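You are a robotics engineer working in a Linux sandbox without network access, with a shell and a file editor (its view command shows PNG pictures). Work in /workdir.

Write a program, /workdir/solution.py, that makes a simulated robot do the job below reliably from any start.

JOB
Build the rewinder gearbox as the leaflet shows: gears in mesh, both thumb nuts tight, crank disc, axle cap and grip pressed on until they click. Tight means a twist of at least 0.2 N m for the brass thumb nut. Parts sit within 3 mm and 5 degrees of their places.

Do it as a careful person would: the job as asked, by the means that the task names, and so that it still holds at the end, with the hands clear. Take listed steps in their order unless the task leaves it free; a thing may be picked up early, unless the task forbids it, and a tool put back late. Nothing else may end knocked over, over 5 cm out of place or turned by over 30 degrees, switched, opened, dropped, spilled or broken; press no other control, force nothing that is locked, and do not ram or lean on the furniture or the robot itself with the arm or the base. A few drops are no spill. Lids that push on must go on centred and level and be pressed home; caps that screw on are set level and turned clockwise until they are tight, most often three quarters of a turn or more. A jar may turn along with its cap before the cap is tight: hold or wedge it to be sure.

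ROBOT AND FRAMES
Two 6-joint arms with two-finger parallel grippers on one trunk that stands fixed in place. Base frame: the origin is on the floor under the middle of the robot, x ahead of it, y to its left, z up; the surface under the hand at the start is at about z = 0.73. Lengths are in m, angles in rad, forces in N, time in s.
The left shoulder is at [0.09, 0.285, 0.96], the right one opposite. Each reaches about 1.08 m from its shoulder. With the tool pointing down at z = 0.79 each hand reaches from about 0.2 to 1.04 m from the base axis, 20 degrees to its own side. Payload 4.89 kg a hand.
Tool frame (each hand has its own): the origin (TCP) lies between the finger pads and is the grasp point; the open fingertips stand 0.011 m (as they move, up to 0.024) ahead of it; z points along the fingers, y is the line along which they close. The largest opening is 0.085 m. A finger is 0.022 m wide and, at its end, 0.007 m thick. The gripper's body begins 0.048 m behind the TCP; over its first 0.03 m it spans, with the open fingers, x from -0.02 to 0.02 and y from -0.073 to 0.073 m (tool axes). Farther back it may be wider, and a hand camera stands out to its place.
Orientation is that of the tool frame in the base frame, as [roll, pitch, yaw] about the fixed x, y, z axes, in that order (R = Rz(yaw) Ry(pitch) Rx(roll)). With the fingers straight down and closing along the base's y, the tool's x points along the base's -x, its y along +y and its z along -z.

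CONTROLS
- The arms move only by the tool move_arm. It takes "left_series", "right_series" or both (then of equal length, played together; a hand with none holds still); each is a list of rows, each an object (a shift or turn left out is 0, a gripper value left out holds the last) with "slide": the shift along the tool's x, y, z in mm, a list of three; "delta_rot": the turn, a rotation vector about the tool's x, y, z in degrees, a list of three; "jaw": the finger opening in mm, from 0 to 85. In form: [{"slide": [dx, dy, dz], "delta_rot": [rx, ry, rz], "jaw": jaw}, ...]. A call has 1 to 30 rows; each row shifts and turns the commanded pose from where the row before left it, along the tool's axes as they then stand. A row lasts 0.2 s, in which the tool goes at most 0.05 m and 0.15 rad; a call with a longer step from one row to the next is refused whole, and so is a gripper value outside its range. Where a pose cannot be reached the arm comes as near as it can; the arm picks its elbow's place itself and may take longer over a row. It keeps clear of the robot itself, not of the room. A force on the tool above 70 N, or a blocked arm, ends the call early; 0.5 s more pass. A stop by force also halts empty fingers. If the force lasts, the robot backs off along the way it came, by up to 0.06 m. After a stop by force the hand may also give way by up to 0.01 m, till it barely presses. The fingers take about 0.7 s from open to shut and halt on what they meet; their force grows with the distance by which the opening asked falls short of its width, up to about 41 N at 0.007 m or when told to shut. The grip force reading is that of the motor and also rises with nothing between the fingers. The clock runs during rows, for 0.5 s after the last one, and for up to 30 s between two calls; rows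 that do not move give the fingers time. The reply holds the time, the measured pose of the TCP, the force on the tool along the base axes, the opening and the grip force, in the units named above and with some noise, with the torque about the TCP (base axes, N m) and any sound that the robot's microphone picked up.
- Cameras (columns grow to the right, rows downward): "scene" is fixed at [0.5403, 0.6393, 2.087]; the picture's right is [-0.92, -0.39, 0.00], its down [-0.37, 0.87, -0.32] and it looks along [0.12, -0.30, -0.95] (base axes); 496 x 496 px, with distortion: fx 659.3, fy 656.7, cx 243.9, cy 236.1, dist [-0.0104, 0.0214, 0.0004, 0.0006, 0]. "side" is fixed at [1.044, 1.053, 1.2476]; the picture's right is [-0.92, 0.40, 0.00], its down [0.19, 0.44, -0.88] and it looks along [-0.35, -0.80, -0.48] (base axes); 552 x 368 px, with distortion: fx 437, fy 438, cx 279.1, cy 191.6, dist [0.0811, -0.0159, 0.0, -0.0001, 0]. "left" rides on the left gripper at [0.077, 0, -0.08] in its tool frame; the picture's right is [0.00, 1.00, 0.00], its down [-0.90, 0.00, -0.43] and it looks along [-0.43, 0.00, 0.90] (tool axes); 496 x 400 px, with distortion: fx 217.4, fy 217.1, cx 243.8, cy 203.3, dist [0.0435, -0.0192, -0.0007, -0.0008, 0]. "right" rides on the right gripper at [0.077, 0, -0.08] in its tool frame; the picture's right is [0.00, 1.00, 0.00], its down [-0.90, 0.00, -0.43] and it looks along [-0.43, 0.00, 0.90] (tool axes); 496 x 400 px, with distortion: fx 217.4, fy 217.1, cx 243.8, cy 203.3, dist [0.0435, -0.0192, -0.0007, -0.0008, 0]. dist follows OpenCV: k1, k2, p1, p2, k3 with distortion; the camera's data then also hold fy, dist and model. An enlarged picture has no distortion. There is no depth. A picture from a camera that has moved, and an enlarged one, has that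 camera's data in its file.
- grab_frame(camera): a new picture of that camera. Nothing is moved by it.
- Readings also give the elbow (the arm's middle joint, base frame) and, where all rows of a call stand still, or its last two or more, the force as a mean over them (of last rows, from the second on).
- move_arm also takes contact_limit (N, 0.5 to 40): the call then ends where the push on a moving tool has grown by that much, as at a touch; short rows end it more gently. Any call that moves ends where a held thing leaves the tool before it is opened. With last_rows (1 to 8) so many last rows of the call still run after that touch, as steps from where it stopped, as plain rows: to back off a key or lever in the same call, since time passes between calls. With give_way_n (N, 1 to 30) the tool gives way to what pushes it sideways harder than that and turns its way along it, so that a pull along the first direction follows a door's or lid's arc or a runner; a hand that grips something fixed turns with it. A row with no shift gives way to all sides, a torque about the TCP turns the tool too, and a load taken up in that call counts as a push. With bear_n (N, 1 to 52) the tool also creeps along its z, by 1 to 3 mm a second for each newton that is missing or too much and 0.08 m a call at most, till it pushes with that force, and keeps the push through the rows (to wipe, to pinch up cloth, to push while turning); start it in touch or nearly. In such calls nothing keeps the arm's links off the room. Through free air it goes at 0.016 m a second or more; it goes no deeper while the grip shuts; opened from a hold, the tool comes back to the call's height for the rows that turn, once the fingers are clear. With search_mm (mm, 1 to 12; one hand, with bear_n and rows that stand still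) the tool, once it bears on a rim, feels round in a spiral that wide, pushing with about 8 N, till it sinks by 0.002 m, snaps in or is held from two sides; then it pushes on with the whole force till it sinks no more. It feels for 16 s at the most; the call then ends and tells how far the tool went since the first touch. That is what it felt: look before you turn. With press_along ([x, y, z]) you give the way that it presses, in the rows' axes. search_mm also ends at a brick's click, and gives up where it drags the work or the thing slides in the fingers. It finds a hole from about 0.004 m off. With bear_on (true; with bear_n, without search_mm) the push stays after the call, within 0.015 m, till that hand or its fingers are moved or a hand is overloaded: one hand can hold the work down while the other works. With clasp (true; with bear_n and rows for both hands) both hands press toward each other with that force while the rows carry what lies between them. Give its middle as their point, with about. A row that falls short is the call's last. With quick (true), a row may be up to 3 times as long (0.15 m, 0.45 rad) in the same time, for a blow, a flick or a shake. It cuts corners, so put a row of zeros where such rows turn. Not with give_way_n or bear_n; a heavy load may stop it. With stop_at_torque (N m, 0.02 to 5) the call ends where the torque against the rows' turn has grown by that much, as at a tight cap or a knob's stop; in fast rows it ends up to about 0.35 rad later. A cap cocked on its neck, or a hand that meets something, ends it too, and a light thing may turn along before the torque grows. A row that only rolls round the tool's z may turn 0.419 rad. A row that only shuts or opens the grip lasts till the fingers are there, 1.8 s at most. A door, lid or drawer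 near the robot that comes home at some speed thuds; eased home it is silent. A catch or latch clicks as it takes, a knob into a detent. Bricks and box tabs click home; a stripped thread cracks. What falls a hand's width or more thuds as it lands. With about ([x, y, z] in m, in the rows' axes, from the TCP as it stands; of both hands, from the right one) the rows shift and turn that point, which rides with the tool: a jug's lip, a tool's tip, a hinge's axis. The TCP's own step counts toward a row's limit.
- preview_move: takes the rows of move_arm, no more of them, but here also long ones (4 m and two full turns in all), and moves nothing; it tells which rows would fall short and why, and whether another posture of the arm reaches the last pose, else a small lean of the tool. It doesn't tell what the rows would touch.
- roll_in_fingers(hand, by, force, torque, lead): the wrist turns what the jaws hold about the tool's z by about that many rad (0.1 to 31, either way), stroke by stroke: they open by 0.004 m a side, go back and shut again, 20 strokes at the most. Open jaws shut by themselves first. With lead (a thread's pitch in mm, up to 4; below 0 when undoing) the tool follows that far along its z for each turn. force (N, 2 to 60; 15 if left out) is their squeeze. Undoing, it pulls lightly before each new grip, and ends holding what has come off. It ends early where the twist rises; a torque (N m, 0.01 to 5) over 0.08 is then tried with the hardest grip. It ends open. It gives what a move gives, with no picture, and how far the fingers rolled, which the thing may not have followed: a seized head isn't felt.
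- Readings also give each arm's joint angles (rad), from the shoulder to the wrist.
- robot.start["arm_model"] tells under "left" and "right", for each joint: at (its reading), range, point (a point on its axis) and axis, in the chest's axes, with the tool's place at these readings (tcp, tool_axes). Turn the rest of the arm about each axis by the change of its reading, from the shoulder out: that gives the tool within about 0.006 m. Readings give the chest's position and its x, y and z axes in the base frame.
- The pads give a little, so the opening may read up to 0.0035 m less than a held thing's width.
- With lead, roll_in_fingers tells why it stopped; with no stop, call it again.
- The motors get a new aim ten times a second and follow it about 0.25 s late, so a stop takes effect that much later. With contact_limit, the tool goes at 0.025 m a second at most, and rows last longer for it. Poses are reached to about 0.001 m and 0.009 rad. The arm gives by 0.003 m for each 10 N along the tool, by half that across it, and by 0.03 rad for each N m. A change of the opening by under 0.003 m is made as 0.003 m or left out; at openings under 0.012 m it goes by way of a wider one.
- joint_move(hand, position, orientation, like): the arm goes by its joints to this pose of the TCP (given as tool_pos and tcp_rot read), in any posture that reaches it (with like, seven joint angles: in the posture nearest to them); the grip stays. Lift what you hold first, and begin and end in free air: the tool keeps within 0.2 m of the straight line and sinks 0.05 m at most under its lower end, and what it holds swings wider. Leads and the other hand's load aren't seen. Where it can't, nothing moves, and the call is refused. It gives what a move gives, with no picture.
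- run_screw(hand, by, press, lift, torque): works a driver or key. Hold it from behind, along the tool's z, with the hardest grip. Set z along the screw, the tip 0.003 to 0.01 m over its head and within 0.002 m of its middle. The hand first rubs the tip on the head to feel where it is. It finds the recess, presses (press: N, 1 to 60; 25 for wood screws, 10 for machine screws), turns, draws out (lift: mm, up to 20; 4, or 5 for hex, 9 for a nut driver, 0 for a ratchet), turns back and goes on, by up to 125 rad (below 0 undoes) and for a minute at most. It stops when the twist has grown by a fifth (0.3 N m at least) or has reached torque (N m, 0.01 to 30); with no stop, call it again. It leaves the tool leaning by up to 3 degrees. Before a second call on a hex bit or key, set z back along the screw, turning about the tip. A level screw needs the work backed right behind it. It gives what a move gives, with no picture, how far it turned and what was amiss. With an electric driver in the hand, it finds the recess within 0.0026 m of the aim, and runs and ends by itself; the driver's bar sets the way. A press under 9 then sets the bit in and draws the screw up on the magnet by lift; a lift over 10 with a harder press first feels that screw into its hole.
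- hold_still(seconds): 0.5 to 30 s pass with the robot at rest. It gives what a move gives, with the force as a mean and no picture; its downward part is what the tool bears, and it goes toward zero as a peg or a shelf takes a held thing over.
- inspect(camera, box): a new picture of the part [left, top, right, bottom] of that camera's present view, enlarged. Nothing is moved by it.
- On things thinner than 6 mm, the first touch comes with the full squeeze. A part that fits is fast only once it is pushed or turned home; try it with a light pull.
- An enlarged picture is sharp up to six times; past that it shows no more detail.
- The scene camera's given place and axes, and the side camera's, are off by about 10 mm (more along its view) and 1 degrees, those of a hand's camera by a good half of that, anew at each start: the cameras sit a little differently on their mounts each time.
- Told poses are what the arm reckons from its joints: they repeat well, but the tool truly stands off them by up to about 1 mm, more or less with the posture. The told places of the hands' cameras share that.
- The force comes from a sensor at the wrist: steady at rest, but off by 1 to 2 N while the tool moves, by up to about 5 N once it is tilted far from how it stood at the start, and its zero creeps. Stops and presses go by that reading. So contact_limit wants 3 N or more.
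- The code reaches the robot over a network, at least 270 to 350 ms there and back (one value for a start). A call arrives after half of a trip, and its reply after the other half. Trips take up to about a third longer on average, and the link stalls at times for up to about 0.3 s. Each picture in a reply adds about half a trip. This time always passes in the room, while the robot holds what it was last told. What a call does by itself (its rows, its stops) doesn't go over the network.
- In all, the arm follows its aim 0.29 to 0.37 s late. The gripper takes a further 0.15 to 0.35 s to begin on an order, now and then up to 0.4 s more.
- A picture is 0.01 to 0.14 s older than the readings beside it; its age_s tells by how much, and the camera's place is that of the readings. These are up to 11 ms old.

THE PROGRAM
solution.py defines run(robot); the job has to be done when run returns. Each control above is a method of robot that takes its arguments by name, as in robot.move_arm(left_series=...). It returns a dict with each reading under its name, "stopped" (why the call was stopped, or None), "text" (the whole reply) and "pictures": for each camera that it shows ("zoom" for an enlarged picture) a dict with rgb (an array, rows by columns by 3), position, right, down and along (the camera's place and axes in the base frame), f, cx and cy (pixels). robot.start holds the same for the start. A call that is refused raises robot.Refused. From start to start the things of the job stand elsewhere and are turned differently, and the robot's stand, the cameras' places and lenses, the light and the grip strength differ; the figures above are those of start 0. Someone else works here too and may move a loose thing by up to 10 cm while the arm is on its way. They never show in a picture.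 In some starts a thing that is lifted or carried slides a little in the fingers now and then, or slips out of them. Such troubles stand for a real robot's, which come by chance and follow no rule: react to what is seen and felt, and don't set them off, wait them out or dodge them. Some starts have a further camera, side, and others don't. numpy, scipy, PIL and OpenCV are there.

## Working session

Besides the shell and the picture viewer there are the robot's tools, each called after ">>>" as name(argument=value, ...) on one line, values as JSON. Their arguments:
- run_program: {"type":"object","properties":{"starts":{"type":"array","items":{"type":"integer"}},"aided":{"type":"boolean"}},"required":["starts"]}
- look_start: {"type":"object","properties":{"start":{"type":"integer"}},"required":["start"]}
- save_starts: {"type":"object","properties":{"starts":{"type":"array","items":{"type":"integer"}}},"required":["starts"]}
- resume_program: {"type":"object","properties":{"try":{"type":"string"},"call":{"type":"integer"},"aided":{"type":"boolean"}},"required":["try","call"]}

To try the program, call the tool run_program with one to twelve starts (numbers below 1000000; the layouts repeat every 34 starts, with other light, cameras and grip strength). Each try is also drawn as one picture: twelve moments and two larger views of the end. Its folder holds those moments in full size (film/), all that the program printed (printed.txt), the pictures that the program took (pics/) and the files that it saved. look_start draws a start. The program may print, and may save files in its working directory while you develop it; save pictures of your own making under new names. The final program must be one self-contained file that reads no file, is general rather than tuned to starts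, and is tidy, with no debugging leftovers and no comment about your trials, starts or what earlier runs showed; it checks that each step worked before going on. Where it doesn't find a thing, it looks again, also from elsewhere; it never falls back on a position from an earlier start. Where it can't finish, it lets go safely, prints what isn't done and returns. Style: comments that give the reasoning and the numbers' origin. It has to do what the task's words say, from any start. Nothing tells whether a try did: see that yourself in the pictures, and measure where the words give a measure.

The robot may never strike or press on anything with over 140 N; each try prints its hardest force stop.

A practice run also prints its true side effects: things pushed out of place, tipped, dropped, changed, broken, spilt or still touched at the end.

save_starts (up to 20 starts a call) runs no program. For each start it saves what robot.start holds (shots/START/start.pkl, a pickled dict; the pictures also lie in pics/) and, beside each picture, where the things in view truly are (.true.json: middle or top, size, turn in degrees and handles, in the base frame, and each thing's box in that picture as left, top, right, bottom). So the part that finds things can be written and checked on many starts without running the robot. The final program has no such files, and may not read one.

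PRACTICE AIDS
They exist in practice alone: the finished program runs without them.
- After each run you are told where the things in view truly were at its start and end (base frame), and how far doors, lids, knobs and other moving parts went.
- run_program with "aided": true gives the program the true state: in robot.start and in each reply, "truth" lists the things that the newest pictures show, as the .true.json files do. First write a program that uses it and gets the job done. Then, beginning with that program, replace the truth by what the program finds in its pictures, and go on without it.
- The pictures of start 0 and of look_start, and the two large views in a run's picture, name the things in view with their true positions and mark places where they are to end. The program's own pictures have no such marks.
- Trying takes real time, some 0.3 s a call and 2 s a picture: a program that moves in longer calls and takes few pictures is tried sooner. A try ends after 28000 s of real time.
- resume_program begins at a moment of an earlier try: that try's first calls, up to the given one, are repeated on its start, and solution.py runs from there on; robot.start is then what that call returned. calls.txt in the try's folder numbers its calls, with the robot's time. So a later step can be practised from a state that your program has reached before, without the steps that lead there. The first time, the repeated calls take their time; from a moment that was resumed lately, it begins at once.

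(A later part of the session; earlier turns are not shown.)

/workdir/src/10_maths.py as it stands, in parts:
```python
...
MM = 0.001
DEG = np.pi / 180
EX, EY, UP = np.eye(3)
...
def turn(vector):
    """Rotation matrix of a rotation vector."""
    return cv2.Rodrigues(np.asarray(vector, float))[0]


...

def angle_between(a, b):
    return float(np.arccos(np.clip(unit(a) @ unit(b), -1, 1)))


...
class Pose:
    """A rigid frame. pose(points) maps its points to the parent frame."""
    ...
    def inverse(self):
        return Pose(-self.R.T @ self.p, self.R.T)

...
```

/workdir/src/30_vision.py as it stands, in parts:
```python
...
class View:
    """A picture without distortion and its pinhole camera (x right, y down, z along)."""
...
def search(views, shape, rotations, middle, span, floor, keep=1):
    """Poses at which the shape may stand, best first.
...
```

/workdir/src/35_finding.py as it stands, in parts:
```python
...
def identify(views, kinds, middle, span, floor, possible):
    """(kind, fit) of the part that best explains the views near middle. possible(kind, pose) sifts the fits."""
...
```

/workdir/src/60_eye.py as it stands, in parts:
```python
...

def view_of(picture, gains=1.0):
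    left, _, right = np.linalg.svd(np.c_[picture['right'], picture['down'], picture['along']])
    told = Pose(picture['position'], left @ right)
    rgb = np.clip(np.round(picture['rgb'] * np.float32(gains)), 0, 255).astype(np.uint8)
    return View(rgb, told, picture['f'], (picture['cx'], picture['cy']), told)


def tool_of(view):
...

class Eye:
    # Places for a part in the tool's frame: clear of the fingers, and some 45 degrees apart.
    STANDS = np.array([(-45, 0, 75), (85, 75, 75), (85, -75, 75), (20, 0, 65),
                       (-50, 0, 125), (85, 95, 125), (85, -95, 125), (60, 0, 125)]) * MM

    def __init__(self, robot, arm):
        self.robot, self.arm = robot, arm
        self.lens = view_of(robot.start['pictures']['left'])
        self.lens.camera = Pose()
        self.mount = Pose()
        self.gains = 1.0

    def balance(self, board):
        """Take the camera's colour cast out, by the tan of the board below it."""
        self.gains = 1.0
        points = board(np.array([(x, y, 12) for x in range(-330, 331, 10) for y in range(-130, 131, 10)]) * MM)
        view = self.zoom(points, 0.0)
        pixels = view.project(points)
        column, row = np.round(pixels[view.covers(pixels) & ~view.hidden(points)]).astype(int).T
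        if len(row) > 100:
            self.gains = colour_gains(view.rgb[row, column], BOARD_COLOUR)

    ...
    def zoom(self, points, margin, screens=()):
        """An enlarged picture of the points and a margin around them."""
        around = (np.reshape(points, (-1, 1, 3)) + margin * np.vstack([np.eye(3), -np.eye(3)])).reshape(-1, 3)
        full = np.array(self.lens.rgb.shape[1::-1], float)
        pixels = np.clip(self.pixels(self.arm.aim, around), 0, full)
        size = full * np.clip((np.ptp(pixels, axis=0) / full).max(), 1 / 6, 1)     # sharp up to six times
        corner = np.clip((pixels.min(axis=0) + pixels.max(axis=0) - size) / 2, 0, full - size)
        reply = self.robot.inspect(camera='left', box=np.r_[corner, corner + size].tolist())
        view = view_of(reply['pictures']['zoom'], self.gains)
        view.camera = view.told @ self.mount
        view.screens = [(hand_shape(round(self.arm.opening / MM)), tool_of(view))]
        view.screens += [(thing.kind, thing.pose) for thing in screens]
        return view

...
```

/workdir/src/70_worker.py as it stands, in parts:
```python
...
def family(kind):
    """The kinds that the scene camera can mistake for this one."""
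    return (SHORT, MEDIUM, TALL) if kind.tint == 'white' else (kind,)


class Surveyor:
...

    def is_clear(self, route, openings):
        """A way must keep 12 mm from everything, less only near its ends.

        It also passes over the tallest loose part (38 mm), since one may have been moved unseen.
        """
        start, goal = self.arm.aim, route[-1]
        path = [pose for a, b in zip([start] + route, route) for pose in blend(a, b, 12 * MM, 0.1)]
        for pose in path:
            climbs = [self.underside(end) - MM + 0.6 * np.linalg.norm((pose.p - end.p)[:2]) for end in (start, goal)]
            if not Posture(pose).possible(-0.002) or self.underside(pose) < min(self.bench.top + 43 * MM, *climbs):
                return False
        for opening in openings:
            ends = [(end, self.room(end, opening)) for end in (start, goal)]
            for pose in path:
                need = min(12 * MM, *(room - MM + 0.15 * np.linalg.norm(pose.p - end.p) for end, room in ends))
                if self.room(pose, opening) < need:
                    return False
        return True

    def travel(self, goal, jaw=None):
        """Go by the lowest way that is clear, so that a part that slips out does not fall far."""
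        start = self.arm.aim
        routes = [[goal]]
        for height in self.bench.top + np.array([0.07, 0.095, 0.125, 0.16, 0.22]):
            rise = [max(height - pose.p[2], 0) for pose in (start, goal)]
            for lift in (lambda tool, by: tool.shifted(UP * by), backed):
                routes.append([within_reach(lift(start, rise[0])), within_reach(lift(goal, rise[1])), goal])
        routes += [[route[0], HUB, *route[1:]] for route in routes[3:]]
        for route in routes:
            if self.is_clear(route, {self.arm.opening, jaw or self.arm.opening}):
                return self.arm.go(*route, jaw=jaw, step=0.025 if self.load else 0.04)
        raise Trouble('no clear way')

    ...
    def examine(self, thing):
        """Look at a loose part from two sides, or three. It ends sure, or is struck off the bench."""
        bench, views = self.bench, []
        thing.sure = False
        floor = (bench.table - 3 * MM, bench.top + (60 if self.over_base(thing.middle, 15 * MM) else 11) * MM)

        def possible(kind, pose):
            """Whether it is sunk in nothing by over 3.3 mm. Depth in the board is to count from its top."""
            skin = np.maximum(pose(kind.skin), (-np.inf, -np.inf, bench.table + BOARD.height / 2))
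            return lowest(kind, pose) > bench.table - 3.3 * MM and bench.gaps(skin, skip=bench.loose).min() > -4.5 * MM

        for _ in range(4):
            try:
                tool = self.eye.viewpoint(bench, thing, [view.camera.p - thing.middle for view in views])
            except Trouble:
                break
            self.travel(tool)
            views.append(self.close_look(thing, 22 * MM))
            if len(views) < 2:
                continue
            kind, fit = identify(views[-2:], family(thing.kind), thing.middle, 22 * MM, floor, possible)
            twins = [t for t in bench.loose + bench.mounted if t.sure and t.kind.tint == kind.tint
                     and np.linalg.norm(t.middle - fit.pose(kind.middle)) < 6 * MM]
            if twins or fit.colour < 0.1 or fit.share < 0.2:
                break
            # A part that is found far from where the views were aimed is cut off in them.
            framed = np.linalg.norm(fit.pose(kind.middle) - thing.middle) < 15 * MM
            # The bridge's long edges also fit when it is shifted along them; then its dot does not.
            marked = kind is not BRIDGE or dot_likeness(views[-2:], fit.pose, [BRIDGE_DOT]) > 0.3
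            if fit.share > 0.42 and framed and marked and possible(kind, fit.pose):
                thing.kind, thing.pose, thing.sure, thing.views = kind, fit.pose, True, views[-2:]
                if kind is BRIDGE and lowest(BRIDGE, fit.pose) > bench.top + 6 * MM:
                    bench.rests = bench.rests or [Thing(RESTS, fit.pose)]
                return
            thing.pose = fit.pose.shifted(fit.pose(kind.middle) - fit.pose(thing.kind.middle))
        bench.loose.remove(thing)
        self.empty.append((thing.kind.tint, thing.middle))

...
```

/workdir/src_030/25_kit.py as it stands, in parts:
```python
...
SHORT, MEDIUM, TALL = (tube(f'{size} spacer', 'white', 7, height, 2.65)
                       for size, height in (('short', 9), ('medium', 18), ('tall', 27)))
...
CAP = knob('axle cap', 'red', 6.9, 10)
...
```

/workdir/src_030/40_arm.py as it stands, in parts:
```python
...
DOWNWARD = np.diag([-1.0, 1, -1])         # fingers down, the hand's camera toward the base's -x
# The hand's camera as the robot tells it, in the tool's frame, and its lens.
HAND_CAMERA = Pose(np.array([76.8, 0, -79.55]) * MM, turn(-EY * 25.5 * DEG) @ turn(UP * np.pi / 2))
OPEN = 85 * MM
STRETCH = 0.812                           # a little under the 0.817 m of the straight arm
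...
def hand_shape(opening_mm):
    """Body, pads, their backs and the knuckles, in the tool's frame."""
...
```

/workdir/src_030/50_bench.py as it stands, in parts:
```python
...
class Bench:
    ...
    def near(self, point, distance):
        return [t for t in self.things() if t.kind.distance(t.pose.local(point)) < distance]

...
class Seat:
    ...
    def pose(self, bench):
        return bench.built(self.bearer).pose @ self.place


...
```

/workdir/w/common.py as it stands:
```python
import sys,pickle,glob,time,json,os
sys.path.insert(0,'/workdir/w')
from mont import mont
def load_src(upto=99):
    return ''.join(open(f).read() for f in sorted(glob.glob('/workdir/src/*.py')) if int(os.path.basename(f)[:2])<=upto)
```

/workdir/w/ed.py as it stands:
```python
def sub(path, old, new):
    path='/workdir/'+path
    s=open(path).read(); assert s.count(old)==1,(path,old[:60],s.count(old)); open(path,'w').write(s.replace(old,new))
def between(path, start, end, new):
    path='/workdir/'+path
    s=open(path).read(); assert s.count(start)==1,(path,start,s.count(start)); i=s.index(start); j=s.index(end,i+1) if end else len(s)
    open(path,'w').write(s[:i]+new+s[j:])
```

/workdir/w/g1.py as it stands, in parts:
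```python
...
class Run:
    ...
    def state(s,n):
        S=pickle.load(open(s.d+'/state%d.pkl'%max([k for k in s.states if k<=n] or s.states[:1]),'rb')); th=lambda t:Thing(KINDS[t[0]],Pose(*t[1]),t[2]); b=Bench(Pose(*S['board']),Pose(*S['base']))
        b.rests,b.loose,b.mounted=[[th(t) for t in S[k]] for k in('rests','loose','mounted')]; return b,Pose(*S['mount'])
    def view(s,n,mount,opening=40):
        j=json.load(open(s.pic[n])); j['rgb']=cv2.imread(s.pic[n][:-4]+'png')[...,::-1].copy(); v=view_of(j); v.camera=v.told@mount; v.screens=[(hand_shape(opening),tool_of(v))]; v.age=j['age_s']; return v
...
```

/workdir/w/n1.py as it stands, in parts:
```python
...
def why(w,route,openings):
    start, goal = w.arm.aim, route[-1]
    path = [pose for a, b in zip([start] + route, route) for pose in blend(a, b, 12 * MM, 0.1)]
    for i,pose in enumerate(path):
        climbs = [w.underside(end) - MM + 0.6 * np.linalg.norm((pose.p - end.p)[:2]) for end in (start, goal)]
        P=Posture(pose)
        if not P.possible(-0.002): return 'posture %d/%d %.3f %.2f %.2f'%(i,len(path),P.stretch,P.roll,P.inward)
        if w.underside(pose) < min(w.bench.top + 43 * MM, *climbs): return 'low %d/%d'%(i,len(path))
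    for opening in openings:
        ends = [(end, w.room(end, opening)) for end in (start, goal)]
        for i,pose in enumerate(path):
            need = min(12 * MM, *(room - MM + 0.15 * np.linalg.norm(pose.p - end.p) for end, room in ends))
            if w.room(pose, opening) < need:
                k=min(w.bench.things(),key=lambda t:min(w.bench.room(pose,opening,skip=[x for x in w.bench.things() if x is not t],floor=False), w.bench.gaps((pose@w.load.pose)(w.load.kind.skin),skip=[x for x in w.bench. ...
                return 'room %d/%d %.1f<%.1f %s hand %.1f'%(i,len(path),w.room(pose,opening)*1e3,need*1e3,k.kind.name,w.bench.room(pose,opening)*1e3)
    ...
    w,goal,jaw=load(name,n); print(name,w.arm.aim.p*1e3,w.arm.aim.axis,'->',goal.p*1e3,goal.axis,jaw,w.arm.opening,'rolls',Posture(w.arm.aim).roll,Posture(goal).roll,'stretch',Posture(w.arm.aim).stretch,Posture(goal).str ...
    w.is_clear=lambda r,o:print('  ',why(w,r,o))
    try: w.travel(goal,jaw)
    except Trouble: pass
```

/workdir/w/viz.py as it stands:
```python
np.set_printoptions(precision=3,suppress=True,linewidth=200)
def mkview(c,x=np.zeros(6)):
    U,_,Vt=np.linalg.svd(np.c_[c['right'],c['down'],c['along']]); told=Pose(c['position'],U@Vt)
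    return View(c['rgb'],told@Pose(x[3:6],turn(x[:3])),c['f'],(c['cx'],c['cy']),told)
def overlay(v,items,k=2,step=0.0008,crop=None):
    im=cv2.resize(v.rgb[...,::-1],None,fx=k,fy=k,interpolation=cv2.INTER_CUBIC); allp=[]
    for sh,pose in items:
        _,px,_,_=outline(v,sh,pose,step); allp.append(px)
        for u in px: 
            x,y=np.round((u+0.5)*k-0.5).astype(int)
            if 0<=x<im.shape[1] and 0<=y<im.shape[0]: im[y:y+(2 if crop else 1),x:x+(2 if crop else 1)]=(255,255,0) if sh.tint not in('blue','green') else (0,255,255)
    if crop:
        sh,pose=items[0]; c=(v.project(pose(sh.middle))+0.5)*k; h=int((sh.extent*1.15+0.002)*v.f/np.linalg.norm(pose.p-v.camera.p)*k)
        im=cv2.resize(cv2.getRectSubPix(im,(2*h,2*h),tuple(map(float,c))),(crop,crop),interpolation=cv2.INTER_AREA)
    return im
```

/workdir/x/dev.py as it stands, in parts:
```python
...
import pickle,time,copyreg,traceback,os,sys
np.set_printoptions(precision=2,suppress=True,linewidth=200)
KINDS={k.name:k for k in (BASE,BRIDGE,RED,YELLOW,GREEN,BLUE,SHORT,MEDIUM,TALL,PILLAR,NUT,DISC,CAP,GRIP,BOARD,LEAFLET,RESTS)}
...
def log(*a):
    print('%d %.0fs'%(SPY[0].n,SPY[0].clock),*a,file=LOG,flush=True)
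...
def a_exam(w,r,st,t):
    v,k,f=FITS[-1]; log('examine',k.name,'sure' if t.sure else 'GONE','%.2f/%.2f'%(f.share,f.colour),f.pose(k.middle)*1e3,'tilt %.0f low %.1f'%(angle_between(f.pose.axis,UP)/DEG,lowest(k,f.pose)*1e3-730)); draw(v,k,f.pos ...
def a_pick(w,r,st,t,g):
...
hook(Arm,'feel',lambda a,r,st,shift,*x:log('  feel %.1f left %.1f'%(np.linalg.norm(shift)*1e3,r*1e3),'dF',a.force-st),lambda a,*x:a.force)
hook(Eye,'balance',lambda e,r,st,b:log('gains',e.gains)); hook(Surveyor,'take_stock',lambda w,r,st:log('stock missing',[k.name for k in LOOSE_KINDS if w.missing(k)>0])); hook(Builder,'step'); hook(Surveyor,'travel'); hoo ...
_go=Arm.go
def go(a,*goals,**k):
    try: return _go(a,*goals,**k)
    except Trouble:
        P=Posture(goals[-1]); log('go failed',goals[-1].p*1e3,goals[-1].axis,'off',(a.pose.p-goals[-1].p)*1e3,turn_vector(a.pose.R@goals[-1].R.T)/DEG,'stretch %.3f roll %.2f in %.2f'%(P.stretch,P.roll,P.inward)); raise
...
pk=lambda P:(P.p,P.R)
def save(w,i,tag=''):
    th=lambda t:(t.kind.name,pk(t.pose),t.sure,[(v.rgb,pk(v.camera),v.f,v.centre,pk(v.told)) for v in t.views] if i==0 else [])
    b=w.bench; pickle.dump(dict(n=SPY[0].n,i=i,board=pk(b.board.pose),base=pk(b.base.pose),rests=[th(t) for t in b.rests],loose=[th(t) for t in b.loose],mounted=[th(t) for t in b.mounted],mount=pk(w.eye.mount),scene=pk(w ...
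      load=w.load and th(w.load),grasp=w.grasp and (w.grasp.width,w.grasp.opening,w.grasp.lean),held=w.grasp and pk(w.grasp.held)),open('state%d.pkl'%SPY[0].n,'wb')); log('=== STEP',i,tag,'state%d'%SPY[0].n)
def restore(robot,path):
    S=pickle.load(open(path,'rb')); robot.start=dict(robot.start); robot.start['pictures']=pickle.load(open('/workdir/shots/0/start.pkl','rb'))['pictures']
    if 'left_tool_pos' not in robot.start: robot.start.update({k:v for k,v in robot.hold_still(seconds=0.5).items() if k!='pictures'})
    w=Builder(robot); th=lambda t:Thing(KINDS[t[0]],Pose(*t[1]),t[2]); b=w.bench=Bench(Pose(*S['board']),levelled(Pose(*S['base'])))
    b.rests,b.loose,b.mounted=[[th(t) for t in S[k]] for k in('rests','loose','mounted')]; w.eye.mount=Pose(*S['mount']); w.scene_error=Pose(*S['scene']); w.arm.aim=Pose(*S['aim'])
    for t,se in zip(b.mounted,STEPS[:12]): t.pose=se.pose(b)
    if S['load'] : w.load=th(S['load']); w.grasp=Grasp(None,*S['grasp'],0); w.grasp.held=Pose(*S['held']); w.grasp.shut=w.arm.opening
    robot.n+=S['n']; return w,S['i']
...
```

```bash
cd /workdir && grep -A60 "STEP 14" runs/031_start63/log.txt | cut -c1-150 | head -32; echo; grep -B2 -A12 "pick thumb nut False" runs/031_start67/log.txt | cut -c1-150; echo; for s in 48 62 63; do grep -B1 -A14 "TROUBLE" runs/031_start$s/log.txt | grep -v "base True\|go failed" | cut -c1-140; echo; done
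```

```text
561 1399s === STEP 14 grip state561
564 1406s pick grip False 0.01 shift [-0.54  0.29  0.  ] tilt 52 lean 36 w 13.0/24.8 None
568 1415s examine grip GONE 0.09/0.00 [558.63  -0.65 735.49] tilt 108 low -3.9
587 1427s AFAR
592 1451s examine grip sure 0.68/0.89 [564.71  70.74 749.86] tilt 88 low 12.9
594 1463s pick grip False 0.64 shift [-2.48  1.25 -0.11] tilt 43 lean -45 w 13.0/24.8 None
598 1470s examine grip sure 0.72/0.91 [564.71  70.88 749.54] tilt 90 low 13.0
601 1484s   feel 39.1 left 0.0 dF [-0.1 -0.1 -0.3]
603 1488s pick grip True 0.82 shift [-1.2   0.75 -0.06] tilt 37 lean -52 w 13.0/12.8 [-9.42  0.   32.25]
605 1498s   feel 26.5 left 4.2 dF [ 0.3 -0.3  1.7]
607 1502s set down [812.62 430.69 755.18] tilt 0
612 1511s examine grip sure 0.65/0.60 [813.26 430.1  757.36] tilt 0 low 13.9
615 1524s   feel 40.1 left 0.0 dF [-0.4 -0.4  0.2]
617 1528s pick grip True 0.79 shift [ 0.09 -0.3   0.02] tilt 0 lean 0 w 13.0/12.8 [ 0.26 -0.   32.93]
621 1532s   base True 0.75 3 [-0.4  -0.12  0.19] [ 0.01  0.17 -0.02]
622 1532s   disc 0.83 yaw 0.0
623 1532s   load 0.68 [ 0.08 -0.13 32.69] axis [-0.69 -0.02] at [68.92  0.04 99.26] 
625 1537s   load 0.69 [ 0.09 -0.14 32.7 ] axis [-0.71 -0.01] at [68.92  0.22 95.17] 
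627 1539s   load 0.70 [ 0.08 -0.13 32.7 ] axis [-0.67  0.01] at [69.83 -0.02 90.97] 
629 1543s   feel 24.5 left 19.5 dF [-0.1 -0.3  0.2]
630 1550s    ~ move_arm {'bear_n': 5, 'search_mm': 4} stopped in row 2 (left hand): it sank and bears again, or is held from two sides; the commanded 
630 1550s lift 0 lower grip 0.7
632 1555s   feel 29.0 left 0.0 dF [ 0.2 -0.2 -0.2]
636 1557s   base True 0.64 3 [ 0.18  0.14 -0.43] [0.03 0.05 0.06]
637 1557s seat grip True 0.81/0.86 [ 1.27 -0.05  2.72] tilt 0.6
641 1562s   base True 0.67 3 [-0.34  0.03 -0.47] [-0.12  0.13  0.01]
643 1569s   feel 17.0 left 3.2 dF [0.1 0.1 1.3]
645 1574s    ~ move_arm {'bear_n': 20} None ['heard: snap']
646 1576s pressed [-1.1 -1.1  5.3] [ 70.12   0.99 114.49] w 0.0
647 1577s   feel 2.6 left 0.0 dF [ 0.1  0.5 -4.1]
649 1582s END

428 959s seat thumb nut True 0.76/0.89 [0.14 0.1  0.61] tilt 0.6
428 959s === STEP 11 thumb nut state428
430 966s pick thumb nut False 0.34 shift [-0.21 -0.01 -0.01] tilt 17 lean -7 w 24.5/36.4 None
434 973s examine thumb nut sure 0.77/0.89 [428.63 190.42 736.99] tilt 0 low 0.6
437 984s   feel 40.0 left 0.0 dF [-0.6 -0.1 -0.4]
439 988s pick thumb nut True 0.79 shift [ 0.04 -0.24  0.01] tilt 0 lean 0 w 24.5/24.8 [ 0.2  -0.   27.46]
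443 993s   base True 0.77 3 [ 0.2   0.23 -0.02] [-0.02  0.01 -0.09]
444 993s   load 0.84 [ 0.39 -0.1  27.52] axis [-1.04 -0.06] at [104.26   0.49  78.84] 
446 996s   load 0.84 [ 0.42 -0.11 27.54] axis [-1.07 -0.07] at [103.35   0.03  75.24] 
448 998s   load 0.85 [ 0.42 -0.1  27.53] axis [-1.09 -0.05] at [103.21   0.26  71.04] 
450 1001s   feel 15.5 left 6.7 dF [ 0.3  0.3 -0.3]
450 1001s lift 0 lower thumb nut 0.2
451 1010s    ~ roll_in_fingers {'hand': 'left', 'by': 3.141592653589793, 'lead': 1.0, 'torque': 0.2} None ['fingers rolled: 3.142', 'strokes: 2']
453 1018s   feel 18.7 left 0.0 dF [ 0.2 -0.2  0. ]
457 1020s   base True 0.68 3 [-0.03 -0.24 -0.53] [ 0.04 -0.06  0.  ]

557 1390s TROUBLE in travel stopped in row 14 (left hand): the held thing left the tool; the commanded pose is now the measured one
559 1394s recovered, load False
569 1403s seat grip False 0.34/0.00 [-3.48  1.17 -0.57] tilt 0.2
575 1421s examine grip sure 0.67/0.83 [800.14 471.36 748.7 ] tilt 89 low 12.1
578 1437s   feel 39.8 left 0.0 dF [0.  0.1 0.8]
580 1440s pick grip True 0.65 shift [ 0.34  0.26 -0.02] tilt 52 lean 36 w 13.0/12.7 [ 6.07 -0.   37.15]
581 1445s    ~ move_arm {} stopped in row 17 (left hand): the held thing left the tool; the commanded pose is now the measured one []
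581 1445s TROUBLE in travel stopped in row 17 (left hand): the held thing left the tool; the commanded pose is now the measured one
583 1448s recovered, load False
593 1457s seat grip False 0.27/0.00 [-0.3   5.43 -0.46] tilt 0.2
597 1467s examine grip sure 0.69/0.89 [798.35 467.76 748.61] tilt 90 low 12.1
600 1482s   feel 39.5 left 0.0 dF [ 0.5 -0.3 -0.2]
602 1485s pick grip True 0.78 shift [ 0.31  0.96 -0.  ] tilt 37 lean -52 w 13.0/12.7 [-9.61  0.   33.73]
605 1499s   feel 26.5 left 3.6 dF [ 0.  -0.1  0.4]
607 1503s set down [782.44 474.35 755.02] tilt 0
611 1511s examine grip sure 0.69/0.54 [782.99 474.43 756.44] tilt 0 low 12.9
615 1525s   feel 39.8 left 0.0 dF [0.2 0.3 0.2]
617 1528s pick grip True 0.78 shift [ 0.29 -0.18  0.02] tilt 0 lean 0 w 13.0/12.7 [-0.75  0.   32.56]
622 1533s   disc 0.84 yaw 0.6

157 357s TROUBLE in travel stopped in row 4 (left hand): the held thing left the tool; the commanded pose is now the measured one
159 361s recovered, load False
168 368s seat yellow gear False 0.05/0.00 [ 0.01 -0.02 -0.94] tilt 0.1
172 377s examine yellow gear sure 0.57/0.93 [954.76 411.83 755.33] tilt 0 low 11.8
175 387s   feel 40.0 left 0.0 dF [ 0.  -0.5 -0.4]
177 391s pick yellow gear True 0.64 shift [-0.01  0.22 -0.03] tilt 0 lean 0 w 11.8/12.0 [-0.07  0.   43.07]
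182 395s   load 0.60 [ 0.21  0.08 43.23] axis [-0.25 -0.04] at [-16.99   0.1   72.18] 
184 398s   load 0.60 [ 0.2   0.11 43.21] axis [-0.39 -0.06] at [-17.    -0.02  68.2 ] 
186 401s   load 0.61 [ 0.22  0.04 43.21] axis [-0.44  0.  ] at [-17.32  -0.33  63.79] 
188 408s   feel 42.5 left 0.0 dF [-0.2  0.3  0.9]
188 408s lift 0 lower yellow gear -0.1
190 413s   feel 42.7 left 0.0 dF [ 0.1  0.  -0.9]
--
201 432s TROUBLE in travel stopped in row 10 (left hand): the held thing left the tool; the commanded pose is now the measured one
203 436s recovered, load False
213 445s seat medium spacer False 0.08/0.32 [ 0.   -0.   -1.65] tilt 0.0
219 470s examine short spacer sure 0.53/0.28 [769.83 417.48 757.74] tilt 64 low 19.5
238 486s AFAR
242 504s examine tall spacer sure 0.86/0.62 [784.63 657.15 743.46] tilt 0 low -0.0
250 574s examine short spacer GONE 0.54/0.50 [767.75 405.07 755.43] tilt 64 low 17.2
254 606s examine medium spacer sure 0.73/0.69 [773.02 510.09 751.21] tilt 0 low 12.2
257 624s   feel 39.9 left 0.0 dF [-0.7 -0.1  0.2]
259 627s pick medium spacer True 0.77 shift [-0.04  0.01 -0.03] tilt 0 lean 0 w 14.0/14.0 [ 0.21  0.   27.89]
264 631s   load 0.75 [-0.27 -0.15 27.66] axis [ 1.2  -0.15] at [17.01  0.77 72.6 ] 
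266 635s   load 0.71 [-0.29 -0.17 27.65] axis [ 1.26 -0.07] at [17.5  -0.67 68.6 ] 

508 1308s    ~ move_arm {'contact_limit': 4.5} stopped in row 4 (left hand): the held thing left the tool; the commanded pose is now the mea
508 1308s TROUBLE in feel stopped in row 4 (left hand): the held thing left the tool; the commanded pose is now the measured one
511 1314s   feel 22.2 left 0.0 dF [-0.1  0.3  0.1]
511 1314s recovered, load False
516 1316s seat crank disc True 0.82/1.00 [-0.05 -0.07  0.04] tilt 0.5
522 1330s   feel 16.9 left 2.1 dF [0.3 0.  0.6]
524 1334s pressed [-0.9 -0.1  0.4] [51.84  0.26 89.82] w 25.6
525 1336s   feel 20.0 left 0.0 dF [ 0.   0.3 -0.5]
525 1336s === STEP 13 axle cap state525
529 1346s   feel 40.1 left 0.0 dF [ 0.  -0.2  0.1]
531 1350s pick axle cap True 0.82 shift [ 0.33 -0.27  0.02] tilt 0 lean 0 w 13.0/12.8 [-0.04 -0.   28.21]
536 1354s   load 0.68 [-0.29 -0.03 27.98] axis [-0.15 -0.06] at [51.4  -0.74 87.18] 
538 1358s   load 0.69 [-0.27 -0.01 27.97] axis [-0.51 -0.07] at [51.61  0.49 83.1 ] 
```

```bash
cd /workdir && python3 w/stats.py 031 2>&1 | cut -c1-200 | tail -40; grep -n "tool_of\|HAND_CAMERA" src/*.py x/*.py w/g1.py
```

```text
base 405 0.42 0.70 0.87
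borne 20 0.35 0.41 0.50
exam 236 0.47 0.71 0.89 | 0.24 0.89 0.99
load 461 0.31 0.68 0.90
lower axle cap 10 -0.30 0.60 1.20
lower blue gear 10 -0.20 0.05 1.00
lower bridge 10 -0.30 0.45 1.00
lower crank disc 10 -1.60 -0.85 -0.40
lower green gear 10 0.20 0.80 1.50
lower grip 10 -1.90 0.65 0.70
lower medium spacer 10 -16.10 -1.45 -0.90
lower pillar 21 -1.00 0.30 3.10
lower red gear 11 0.00 0.60 2.00
lower short spacer 10 -2.30 -0.95 -0.60
lower tall spacer 10 -0.40 0.45 1.00
lower thumb nut 20 -0.30 0.65 1.40
lower yellow gear 10 -0.20 0.65 1.00
pick 204 0.54 0.77 0.92
seat axle cap 10 0.66 0.67 0.80 | 0.91 0.93 0.96 | 1.66 2.08 2.27 | 0.00 0.20 0.20
seat blue gear 10 0.59 0.63 0.66 | 0.97 0.98 0.99 | -0.68 -0.40 -0.10 | 0.30 0.60 0.70
seat bridge 10 0.66 0.78 0.90 | 0.79 0.82 0.85 | -0.23 0.23 1.41 | 0.20 0.30 0.70
seat crank disc 10 0.64 0.83 0.87 | 0.89 0.91 0.97 | 0.62 1.25 1.77 | 0.10 0.40 0.90
seat crank disc home 1 0.82 0.82 0.82 | 1.00 1.00 1.00 | 0.04 0.04 0.04 | 0.50 0.50 0.50
seat green gear 10 0.51 0.60 0.63 | 0.96 0.97 0.98 | -0.11 0.10 1.16 | 0.30 0.50 1.00
seat grip 10 0.74 0.81 0.87 | 0.68 0.77 0.86 | 1.57 2.00 3.46 | 0.10 0.60 0.70
seat medium spacer 10 0.83 0.93 0.96 | 0.20 0.32 0.59 | -0.59 -0.37 0.67 | 0.10 0.15 0.50
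seat pillar 20 0.68 0.81 0.91 | 0.80 0.93 0.98 | -1.30 -0.32 1.56 | 0.00 0.25 1.10
seat red gear 11 0.51 0.59 0.64 | 0.96 0.99 0.99 | -0.36 -0.03 0.45 | 0.50 0.60 0.80
seat short spacer 10 0.85 0.88 0.97 | 0.23 0.42 0.66 | -0.49 -0.05 0.58 | 0.10 0.10 0.30
seat tall spacer 10 0.77 0.91 0.94 | 0.21 0.31 0.54 | -0.84 -0.47 -0.09 | 0.00 0.20 0.40
seat thumb nut 20 0.71 0.79 0.85 | 0.86 0.90 0.91 | 5.34 5.79 6.85 | 0.20 0.60 1.00
seat thumb nut home 20 0.76 0.80 0.83 | 0.83 0.86 0.89 | -0.30 0.30 1.88 | 0.40 0.60 0.80
seat yellow gear 10 0.54 0.64 0.65 | 0.94 0.96 0.98 | -0.54 -0.08 0.72 | 0.50 0.75 0.90
src/40_arm.py:14:HAND_CAMERA = Pose(np.array([76.8, 0, -79.55]) * MM, turn(-EY * 25.5 * DEG) @ turn(UP * np.pi / 2))
src/60_eye.py:14:def tool_of(view):
src/60_eye.py:16:    return view.told @ HAND_CAMERA.inverse()
src/60_eye.py:42:        return tool @ HAND_CAMERA @ self.mount
src/60_eye.py:57:        view.screens = [(hand_shape(round(self.arm.opening / MM)), tool_of(view))]
src/80_handler.py:141:        tool = tool_of(views[0])
x/e2.py:18:        u=(P@HAND_CAMERA).local(B); c=np.array([243.8,203.3])+217.4*u[:2]/u[2]; r=217.4*0.125/u[2]
x/e4.py:7:        return tool_of(view_of(robot.inspect(camera='left',box=[200,160,283,227])['pictures']['zoom']))
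w/g1.py:16:        j=json.load(open(s.pic[n])); j['rgb']=cv2.imread(s.pic[n][:-4]+'png')[...,::-1].copy(); v=view_of(j); v.camera=v.told@mount; v.screens=[(hand_shape(opening),tool_of(v))]; v.age=j['age_s']; return v
```

```bash
cd /workdir && grep -B8 -A6 "lower medium spacer -16" runs/031_*/log.txt | cut -c1-190; python3 - <<'EOF'
import cv2,numpy as np,glob
a=[cv2.imread(f) for f in ['runs/031_start62/ov/0219_ex.jpg','runs/031_start62/ov/0250_ex.jpg']]
cv2.imwrite('/tmp/m.png',np.hstack(a))
EOF
```

```text
runs/031_start48/log.txt-180 396s   feel 39.8 left 0.0 dF [ 0.6  0.4 -0.2]
runs/031_start48/log.txt-182 399s pick medium spacer True 0.83 shift [ 0.16 -0.11  0.04] tilt 0 lean 0 w 14.0/14.0 [-0.57  0.   27.03]
runs/031_start48/log.txt-186 403s   base True 0.84 3 [-0.16  0.1  -0.06] [ 0.01  0.   -0.13]
runs/031_start48/log.txt-187 403s   load 0.77 [-1.    0.   26.84] axis [ 1.25 -0.04] at [17.25  0.07 71.68] 
runs/031_start48/log.txt-189 407s   load 0.72 [-0.99 -0.03 26.86] axis [ 1.29 -0.04] at [17.56  0.11 67.46] 
runs/031_start48/log.txt-191 409s   load 0.74 [-0.96 -0.07 26.86] axis [ 1.2  -0.02] at [17.37  0.41 64.45] 
runs/031_start48/log.txt-193 413s   feel 35.5 left 28.7 dF [ 0.   0.  -0.4]
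runs/031_start48/log.txt-194 420s    ~ move_arm {'bear_n': 5, 'search_mm': 4} stopped in row 2 (left hand): it sank and bears again, or is held from two sides; the commanded pose is now the 
runs/031_start48/log.txt:194 420s lift 16 lower medium spacer -16.1
runs/031_start48/log.txt-196 426s   feel 67.8 left 0.0 dF [-0.4  0.2 -1. ]
runs/031_start48/log.txt-200 430s   base True 0.58 3 [0.14 0.   0.12] [-0.1  -0.01  0.09]
runs/031_start48/log.txt-201 430s seat medium spacer True 0.93/0.28 [ 0.01  0.06 -0.48] tilt 0.3
runs/031_start48/log.txt-201 430s === STEP 4 green gear state201
runs/031_start48/log.txt-204 440s   feel 40.0 left 0.0 dF [-0.2  0.3 -0.5]
runs/031_start48/log.txt-206 444s pick green gear True 0.65 shift [0.35 0.18 0.09] tilt 8 lean 8 w 22.7/23.2 [ 1.19 -0.   35.86]
```

View /tmp/m.png

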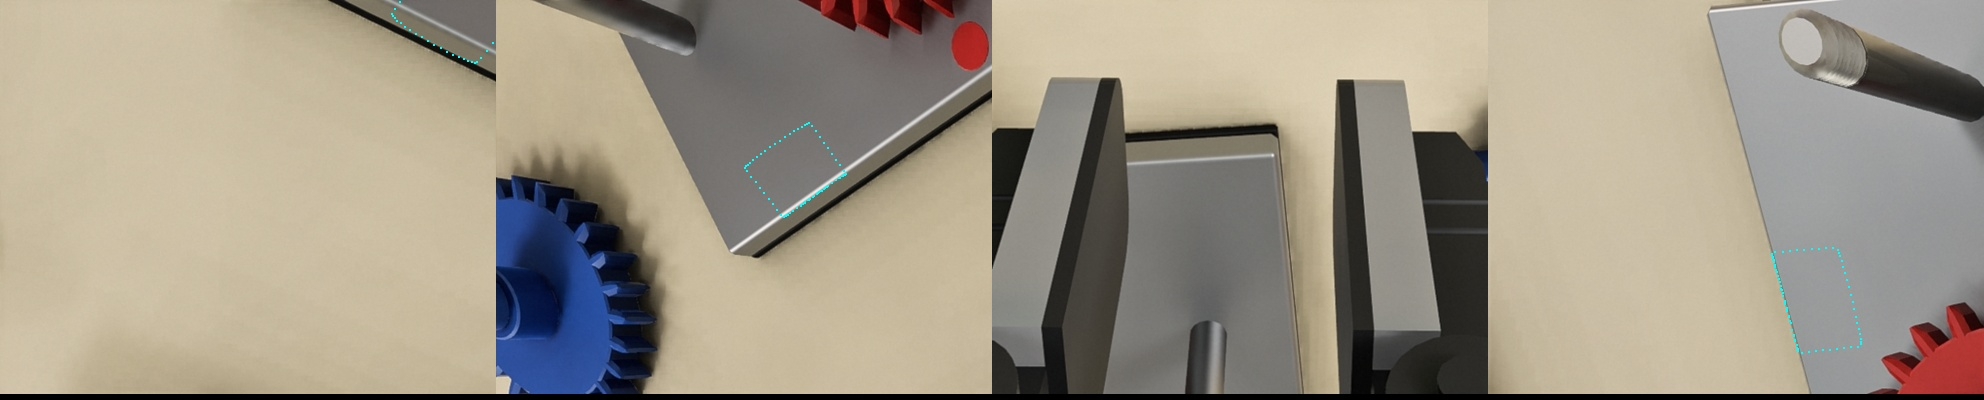

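```bash
cd /workdir && cat > w/b2.py <<'EOF'
import sys; sys.path.insert(0,'w')
from g1 import *
from multiprocessing import Pool
def cases():
    for d in sorted(glob.glob('runs/031_*')+glob.glob('runs/030_*')):
        name=os.path.basename(d); r=Run(name)
        for l in r.log:
            if re.search('examine (short spacer|axle cap) sure',l):
                n=int(l.split()[0]); mid=np.array(re.findall(r'\[(.*?)\]',l)[0].split(),float)*MM
                yield name,n,mid,l
def one(c):
    name,n,mid,l=c; r=Run(name); b,m=r.state(n); ns=[k for k in sorted(r.pic) if k<=n][-2:]
    views=[r.view(k,m,85 if n<115 else 25) for k in ns]; kind=SHORT if 'short' in l else CAP
    for v in views: v.screens+=[(t.kind,t.pose) for t in b.near(mid,0.1) if t.sure and t.kind.tint!=kind.tint]
    k,f=identify(views,[kind],mid,4*MM,(b.table-3*MM,b.top+11*MM),lambda k,p:True)
    return f.length,name,l[:100],'%.2f'%f.share
with Pool(2) as p:
    for o in sorted(p.map(one,list(cases())))[:16]: print('%.0f'%o[0],*o[1:])
EOF
time python3 w/b2.py
```

```text
0 031_start47 165 364s examine short spacer sure 0.47/0.36 [776.28 334.44 748.85] tilt 73 low 10.9 0.00
47 030_start10 72 152s examine short spacer sure 0.43/0.72 [697.26 543.93 736.35] tilt 73 low -1.7 0.48
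52 031_start62 219 470s examine short spacer sure 0.53/0.28 [769.83 417.48 757.74] tilt 64 low 19.5 0.55
89 030_start27 623 1498s examine axle cap sure 0.57/0.99 [541.27 303.51 749.52] tilt 92 low 13.0 0.57
107 030_start26 173 387s examine short spacer sure 0.78/0.58 [807.32 530.36 747.19] tilt 0 low 12.7 0.78
108 031_start64 65 145s examine short spacer sure 0.80/0.63 [860.4  590.55 745.73] tilt 0 low 11.2 0.80
111 030_start23 68 128s examine axle cap sure 0.61/0.79 [652.74 -44.42 749.99] tilt 0 low 13.5 0.61
112 031_start35 124 312s examine short spacer sure 0.85/0.49 [743.91 -30.5  746.5 ] tilt 0 low 12.0 0.85
114 030_start18 94 208s examine short spacer sure 0.86/0.59 [781.3  533.04 745.81] tilt 0 low 11.3 0.85
115 030_start21 226 521s examine short spacer sure 0.64/0.45 [894.62 535.79 746.31] tilt 0 low 11.8 0.64
115 030_start21 167 383s examine short spacer sure 0.76/0.37 [779.91 643.55 736.91] tilt 89 low -0.2 0.76
117 030_start23 80 158s examine short spacer sure 0.83/0.54 [832.16 398.87 746.37] tilt 0 low 11.9 0.84
117 030_start19 82 169s examine short spacer sure 0.83/0.63 [809.89 380.43 745.82] tilt 0 low 11.3 0.83
119 031_start47 69 142s examine short spacer sure 0.85/0.71 [767.45 376.43 745.24] tilt 0 low 10.7 0.85
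119 031_start35 79 182s examine short spacer sure 0.86/0.52 [892.78 163.74 746.  ] tilt 0 low 11.5 0.86
123 030_start4 80 161s examine short spacer sure 0.65/0.75 [782.13 548.42 746.16] tilt 0 low 11.7 0.66
real	1m4.705s
user	1m56.373s
sys	0m0.565s
```

```bash
cd /workdir && cat > /tmp/e.py <<'EOF'
from ed import *
sub('src/40_arm.py','''# The hand's camera as the robot tells it, in the tool's frame, and its lens.
HAND_CAMERA = Pose(np.array([76.8, 0, -79.55]) * MM, turn(-EY * 25.5 * DEG) @ turn(UP * np.pi / 2))
''','')
sub('src/10_maths.py','''def angle_between''','''def nearest_turn(matrix):
    """The rotation nearest to a matrix whose columns were rounded or averaged."""
    left, _, right = np.linalg.svd(matrix)
    return left @ right


def angle_between''')
between('src/60_eye.py','def view_of','class Eye','''def view_of(picture, gains=1.0):
    told = Pose(picture['position'], nearest_turn(np.c_[picture['right'], picture['down'], picture['along']]))
    rgb = np.clip(np.round(picture['rgb'] * np.float32(gains)), 0, 255).astype(np.uint8)
    return View(rgb, told, picture['f'], (picture['cx'], picture['cy']), told)


''')
sub('src/60_eye.py','''        self.lens.camera = Pose()
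        self.mount = Pose()
''','''        self.lens.camera = Pose()
        self.readings = []
        self.on_hand = None           # the camera as the robot tells it, in the tool's frame
        self.note_place(self.lens)
        self.mount = Pose()           # takes it from there to where it truly is
''')
sub('src/60_eye.py','''    def balance(self, board):''','''    def note_place(self, view):
        """One reading of the tool puts the camera on it to about 0.3 mm, so all of them are pooled."""
        self.readings.append(self.arm.pose.inverse() @ view.told)
        self.on_hand = Pose(np.median([pose.p for pose in self.readings], axis=0),
                            nearest_turn(np.median([pose.R for pose in self.readings], axis=0)))

    def tool_of(self, view):
        """The tool's pose when the view was taken. It is steadier than the tool's own readings."""
        return view.told @ self.on_hand.inverse()

    def balance(self, board):''')
sub('src/60_eye.py','tool @ HAND_CAMERA @ self.mount','tool @ self.on_hand @ self.mount')
sub('src/60_eye.py','''        view.camera = view.told @ self.mount
        view.screens = [(hand_shape(round(self.arm.opening / MM)), tool_of(view))]
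''','''        view.camera = view.told @ self.mount
        self.note_place(view)
        view.screens = [(hand_shape(round(self.arm.opening / MM)), self.tool_of(view))]
''')
sub('src/80_handler.py','tool = tool_of(views[0])','tool = self.eye.tool_of(views[0])')
# phantoms
sub('src/70_worker.py','''            kind, fit = identify(views[-2:], family(thing.kind), thing.middle, 22 * MM, floor, possible)
''','''            kind, fit = identify(views[-2:], kinds, thing.middle, 22 * MM, floor, possible)
''')
sub('src/70_worker.py','''        floor = (bench.table - 3 * MM, bench.top + (60''','''        kinds = [k for k in family(thing.kind) if k is thing.kind or all(t.kind is not k for t in bench.mounted)]
        floor = (bench.table - 3 * MM, bench.top + (60''')
sub('src/70_worker.py','''            if fit.share > 0.42 and framed and marked and possible(kind, fit.pose):
''','''            # The smallest part shows 90 mm of edge in two views; other things' edges can feign about 50.
            if fit.share > 0.42 and fit.length > 65 and framed and marked and possible(kind, fit.pose):
''')
# tighter ways
sub('src/70_worker.py','''    def is_clear(self, route, openings):
        """A way must keep 12 mm from everything, less only near its ends.
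''','''    def is_clear(self, route, openings, spare):
        """A way must keep spare from everything, less only near its ends.
''')
sub('src/70_worker.py','need = min(12 * MM, *(room','need = min(spare, *(room')
sub('src/70_worker.py','''        """Go by the lowest way that is clear, so that a part that slips out does not fall far."""
''','''        """Go by the lowest way that is clear, so that a part that slips out does not fall far.

        Where no way has 12 mm to spare, 4 mm will do at a pace at which the arm hardly cuts corners.
        """
''')
sub('src/70_worker.py','''        for route in routes:
            if self.is_clear(route, {self.arm.opening, jaw or self.arm.opening}):
                return self.arm.go(*route, jaw=jaw, step=0.025 if self.load else 0.04)
''','''        for (spare, step), route in itertools.product(((12, 25 if self.load else 40), (4, 10)), routes):
            if self.is_clear(route, {self.arm.opening, jaw or self.arm.opening}, spare * MM):
                return self.arm.go(*route, jaw=jaw, step=step * MM)
''')
# dev tools
sub('w/g1.py',"np.set_printoptions","HAND_CAMERA = Pose(np.array([76.9, 0, -79.55]) * MM, turn(-EY * 25.5 * DEG) @ turn(UP * np.pi / 2)); tool_of=lambda v:v.told@HAND_CAMERA.inverse()\nnp.set_printoptions")
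sub('x/dev.py',"mount=pk(w.eye.mount),","mount=pk(w.eye.mount),on_hand=pk(w.eye.on_hand),gains=w.eye.gains,")
sub('x/dev.py',"w.eye.mount=Pose(*S['mount']);","w.eye.mount=Pose(*S['mount']); w.eye.gains=S.get('gains',1.0); w.eye.on_hand=Pose(*S['on_hand']) if 'on_hand' in S else Pose((.0769,0,-.07955),turn(-EY*25.5*DEG)@turn(UP*np.pi/2)); w.eye.readings=[w.eye.on_hand]*30;")
sub('x/dev.py',"log('stock missing',","log('on hand',w.eye.on_hand.p*1e3,'stock missing',")
sub('x/dev.py',"'%.2f/%.2f'%(f.share,f.colour),f.pose(k.middle)*1e3,","'%.2f/%.2f'%(f.share,f.colour),f.pose(k.middle)*1e3,'len %.0f'%f.length,")
sub('w/n1.py',"    w.is_clear=lambda r,o:print('  ',why(w,r,o))\n","")
EOF
PYTHONPATH=w python3 /tmp/e.py && awk 'length>120{print FILENAME":"FNR": "length}' src/*.py; python3 w/n1.py; python3 w/mk.py 90 x/dev.py x/r1.py; sed -n 1,70p src/60_eye.py
```

```text
031_start47 [744.16 295.06 800.12] [-0. -0. -1.] -> [677.8   59.3  790.94] [ 0.  0. -1.] None 0.0281 rolls 0.771694286828313 2.7755575615628914e-16 stretch 0.5884790828531842 0.6071261042176035 board [229.86  25.29  62.32]
GO [array([744.16, 295.06, 865.61]), array([677.8 ,  59.3 , 865.61]), array([677.8 ,  59.3 , 790.94])]
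031_start47 [744.5 295.2 799.9] [-0. -0. -1.] -> [677.8   59.3  790.94] [ 0.  0. -1.] None 0.0281 rolls 0.7720432936905224 2.7755575615628914e-16 stretch 0.5891188427400066 0.6071261042176035 board [229.86  25.29  62.32]
GO [array([744.5 , 295.2 , 865.61]), array([677.8 ,  59.3 , 865.61]), array([677.8 ,  59.3 , 790.94])]
031_start35 [851.73  60.62 901.78] [-0.  0. -1.] -> [907.68  82.18 799.98] [-0. -0. -1.] 0.085 0.0256 rolls -2.4994501179850435 1.0168706966265286 stretch 0.7810939590385361 0.8067966366071477 board [-5.48 20.06 70.1 ]
GO [array([851.73,  60.62, 901.78]), array([907.33,  82.32, 836.88]), array([907.68,  82.18, 799.98])]


# ---------------------------------------------------------------------------
# The hand's camera
# ---------------------------------------------------------------------------

def view_of(picture, gains=1.0):
    told = Pose(picture['position'], nearest_turn(np.c_[picture['right'], picture['down'], picture['along']]))
    rgb = np.clip(np.round(picture['rgb'] * np.float32(gains)), 0, 255).astype(np.uint8)
    return View(rgb, told, picture['f'], (picture['cx'], picture['cy']), told)


class Eye:
    # Places for a part in the tool's frame: clear of the fingers, and some 45 degrees apart.
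    STANDS = np.array([(-45, 0, 75), (85, 75, 75), (85, -75, 75), (20, 0, 65),
                       (-50, 0, 125), (85, 95, 125), (85, -95, 125), (60, 0, 125)]) * MM

    def __init__(self, robot, arm):
        self.robot, self.arm = robot, arm
        self.lens = view_of(robot.start['pictures']['left'])
        self.lens.camera = Pose()
        self.readings = []
        self.on_hand = None           # the camera as the robot tells it, in the tool's frame
        self.note_place(self.lens)
        self.mount = Pose()           # takes it from there to where it truly is
        self.gains = 1.0

    def note_place(self, view):
        """One reading of the tool puts the camera on it to about 0.3 mm, so all of them are pooled."""
        self.readings.append(self.arm.pose.inverse() @ view.told)
        self.on_hand = Pose(np.median([pose.p for pose in self.readings], axis=0),
                            nearest_turn(np.median([pose.R for pose in self.readings], axis=0)))

    def tool_of(self, view):
        """The tool's pose when the view was taken. It is steadier than the tool's own readings."""
        return view.told @ self.on_hand.inverse()

    def balance(self, board):
        """Take the camera's colour cast out, by the tan of the board below it."""
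        self.gains = 1.0
        points = board(np.array([(x, y, 12) for x in range(-330, 331, 10) for y in range(-130, 131, 10)]) * MM)
        view = self.zoom(points, 0.0)
        pixels = view.project(points)
        column, row = np.round(pixels[view.covers(pixels) & ~view.hidden(points)]).astype(int).T
        if len(row) > 100:
            self.gains = colour_gains(view.rgb[row, column], BOARD_COLOUR)

    def camera(self, tool):
        return tool @ self.on_hand @ self.mount

    def pixels(self, tool, points):
        return self.lens.project(self.camera(tool).local(points))

    def zoom(self, points, margin, screens=()):
        """An enlarged picture of the points and a margin around them."""
        around = (np.reshape(points, (-1, 1, 3)) + margin * np.vstack([np.eye(3), -np.eye(3)])).reshape(-1, 3)
        full = np.array(self.lens.rgb.shape[1::-1], float)
        pixels = np.clip(self.pixels(self.arm.aim, around), 0, full)
        size = full * np.clip((np.ptp(pixels, axis=0) / full).max(), 1 / 6, 1)     # sharp up to six times
        corner = np.clip((pixels.min(axis=0) + pixels.max(axis=0) - size) / 2, 0, full - size)
        reply = self.robot.inspect(camera='left', box=np.r_[corner, corner + size].tolist())
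        view = view_of(reply['pictures']['zoom'], self.gains)
        view.camera = view.told @ self.mount
        self.note_place(view)
        view.screens = [(hand_shape(round(self.arm.opening / MM)), self.tool_of(view))]
        view.screens += [(thing.kind, thing.pose) for thing in screens]
        return view

    def viewpoint(self, bench, thing, earlier):
        """A free tool pose with a clear view of the thing, from another side than the earlier rays."""
```

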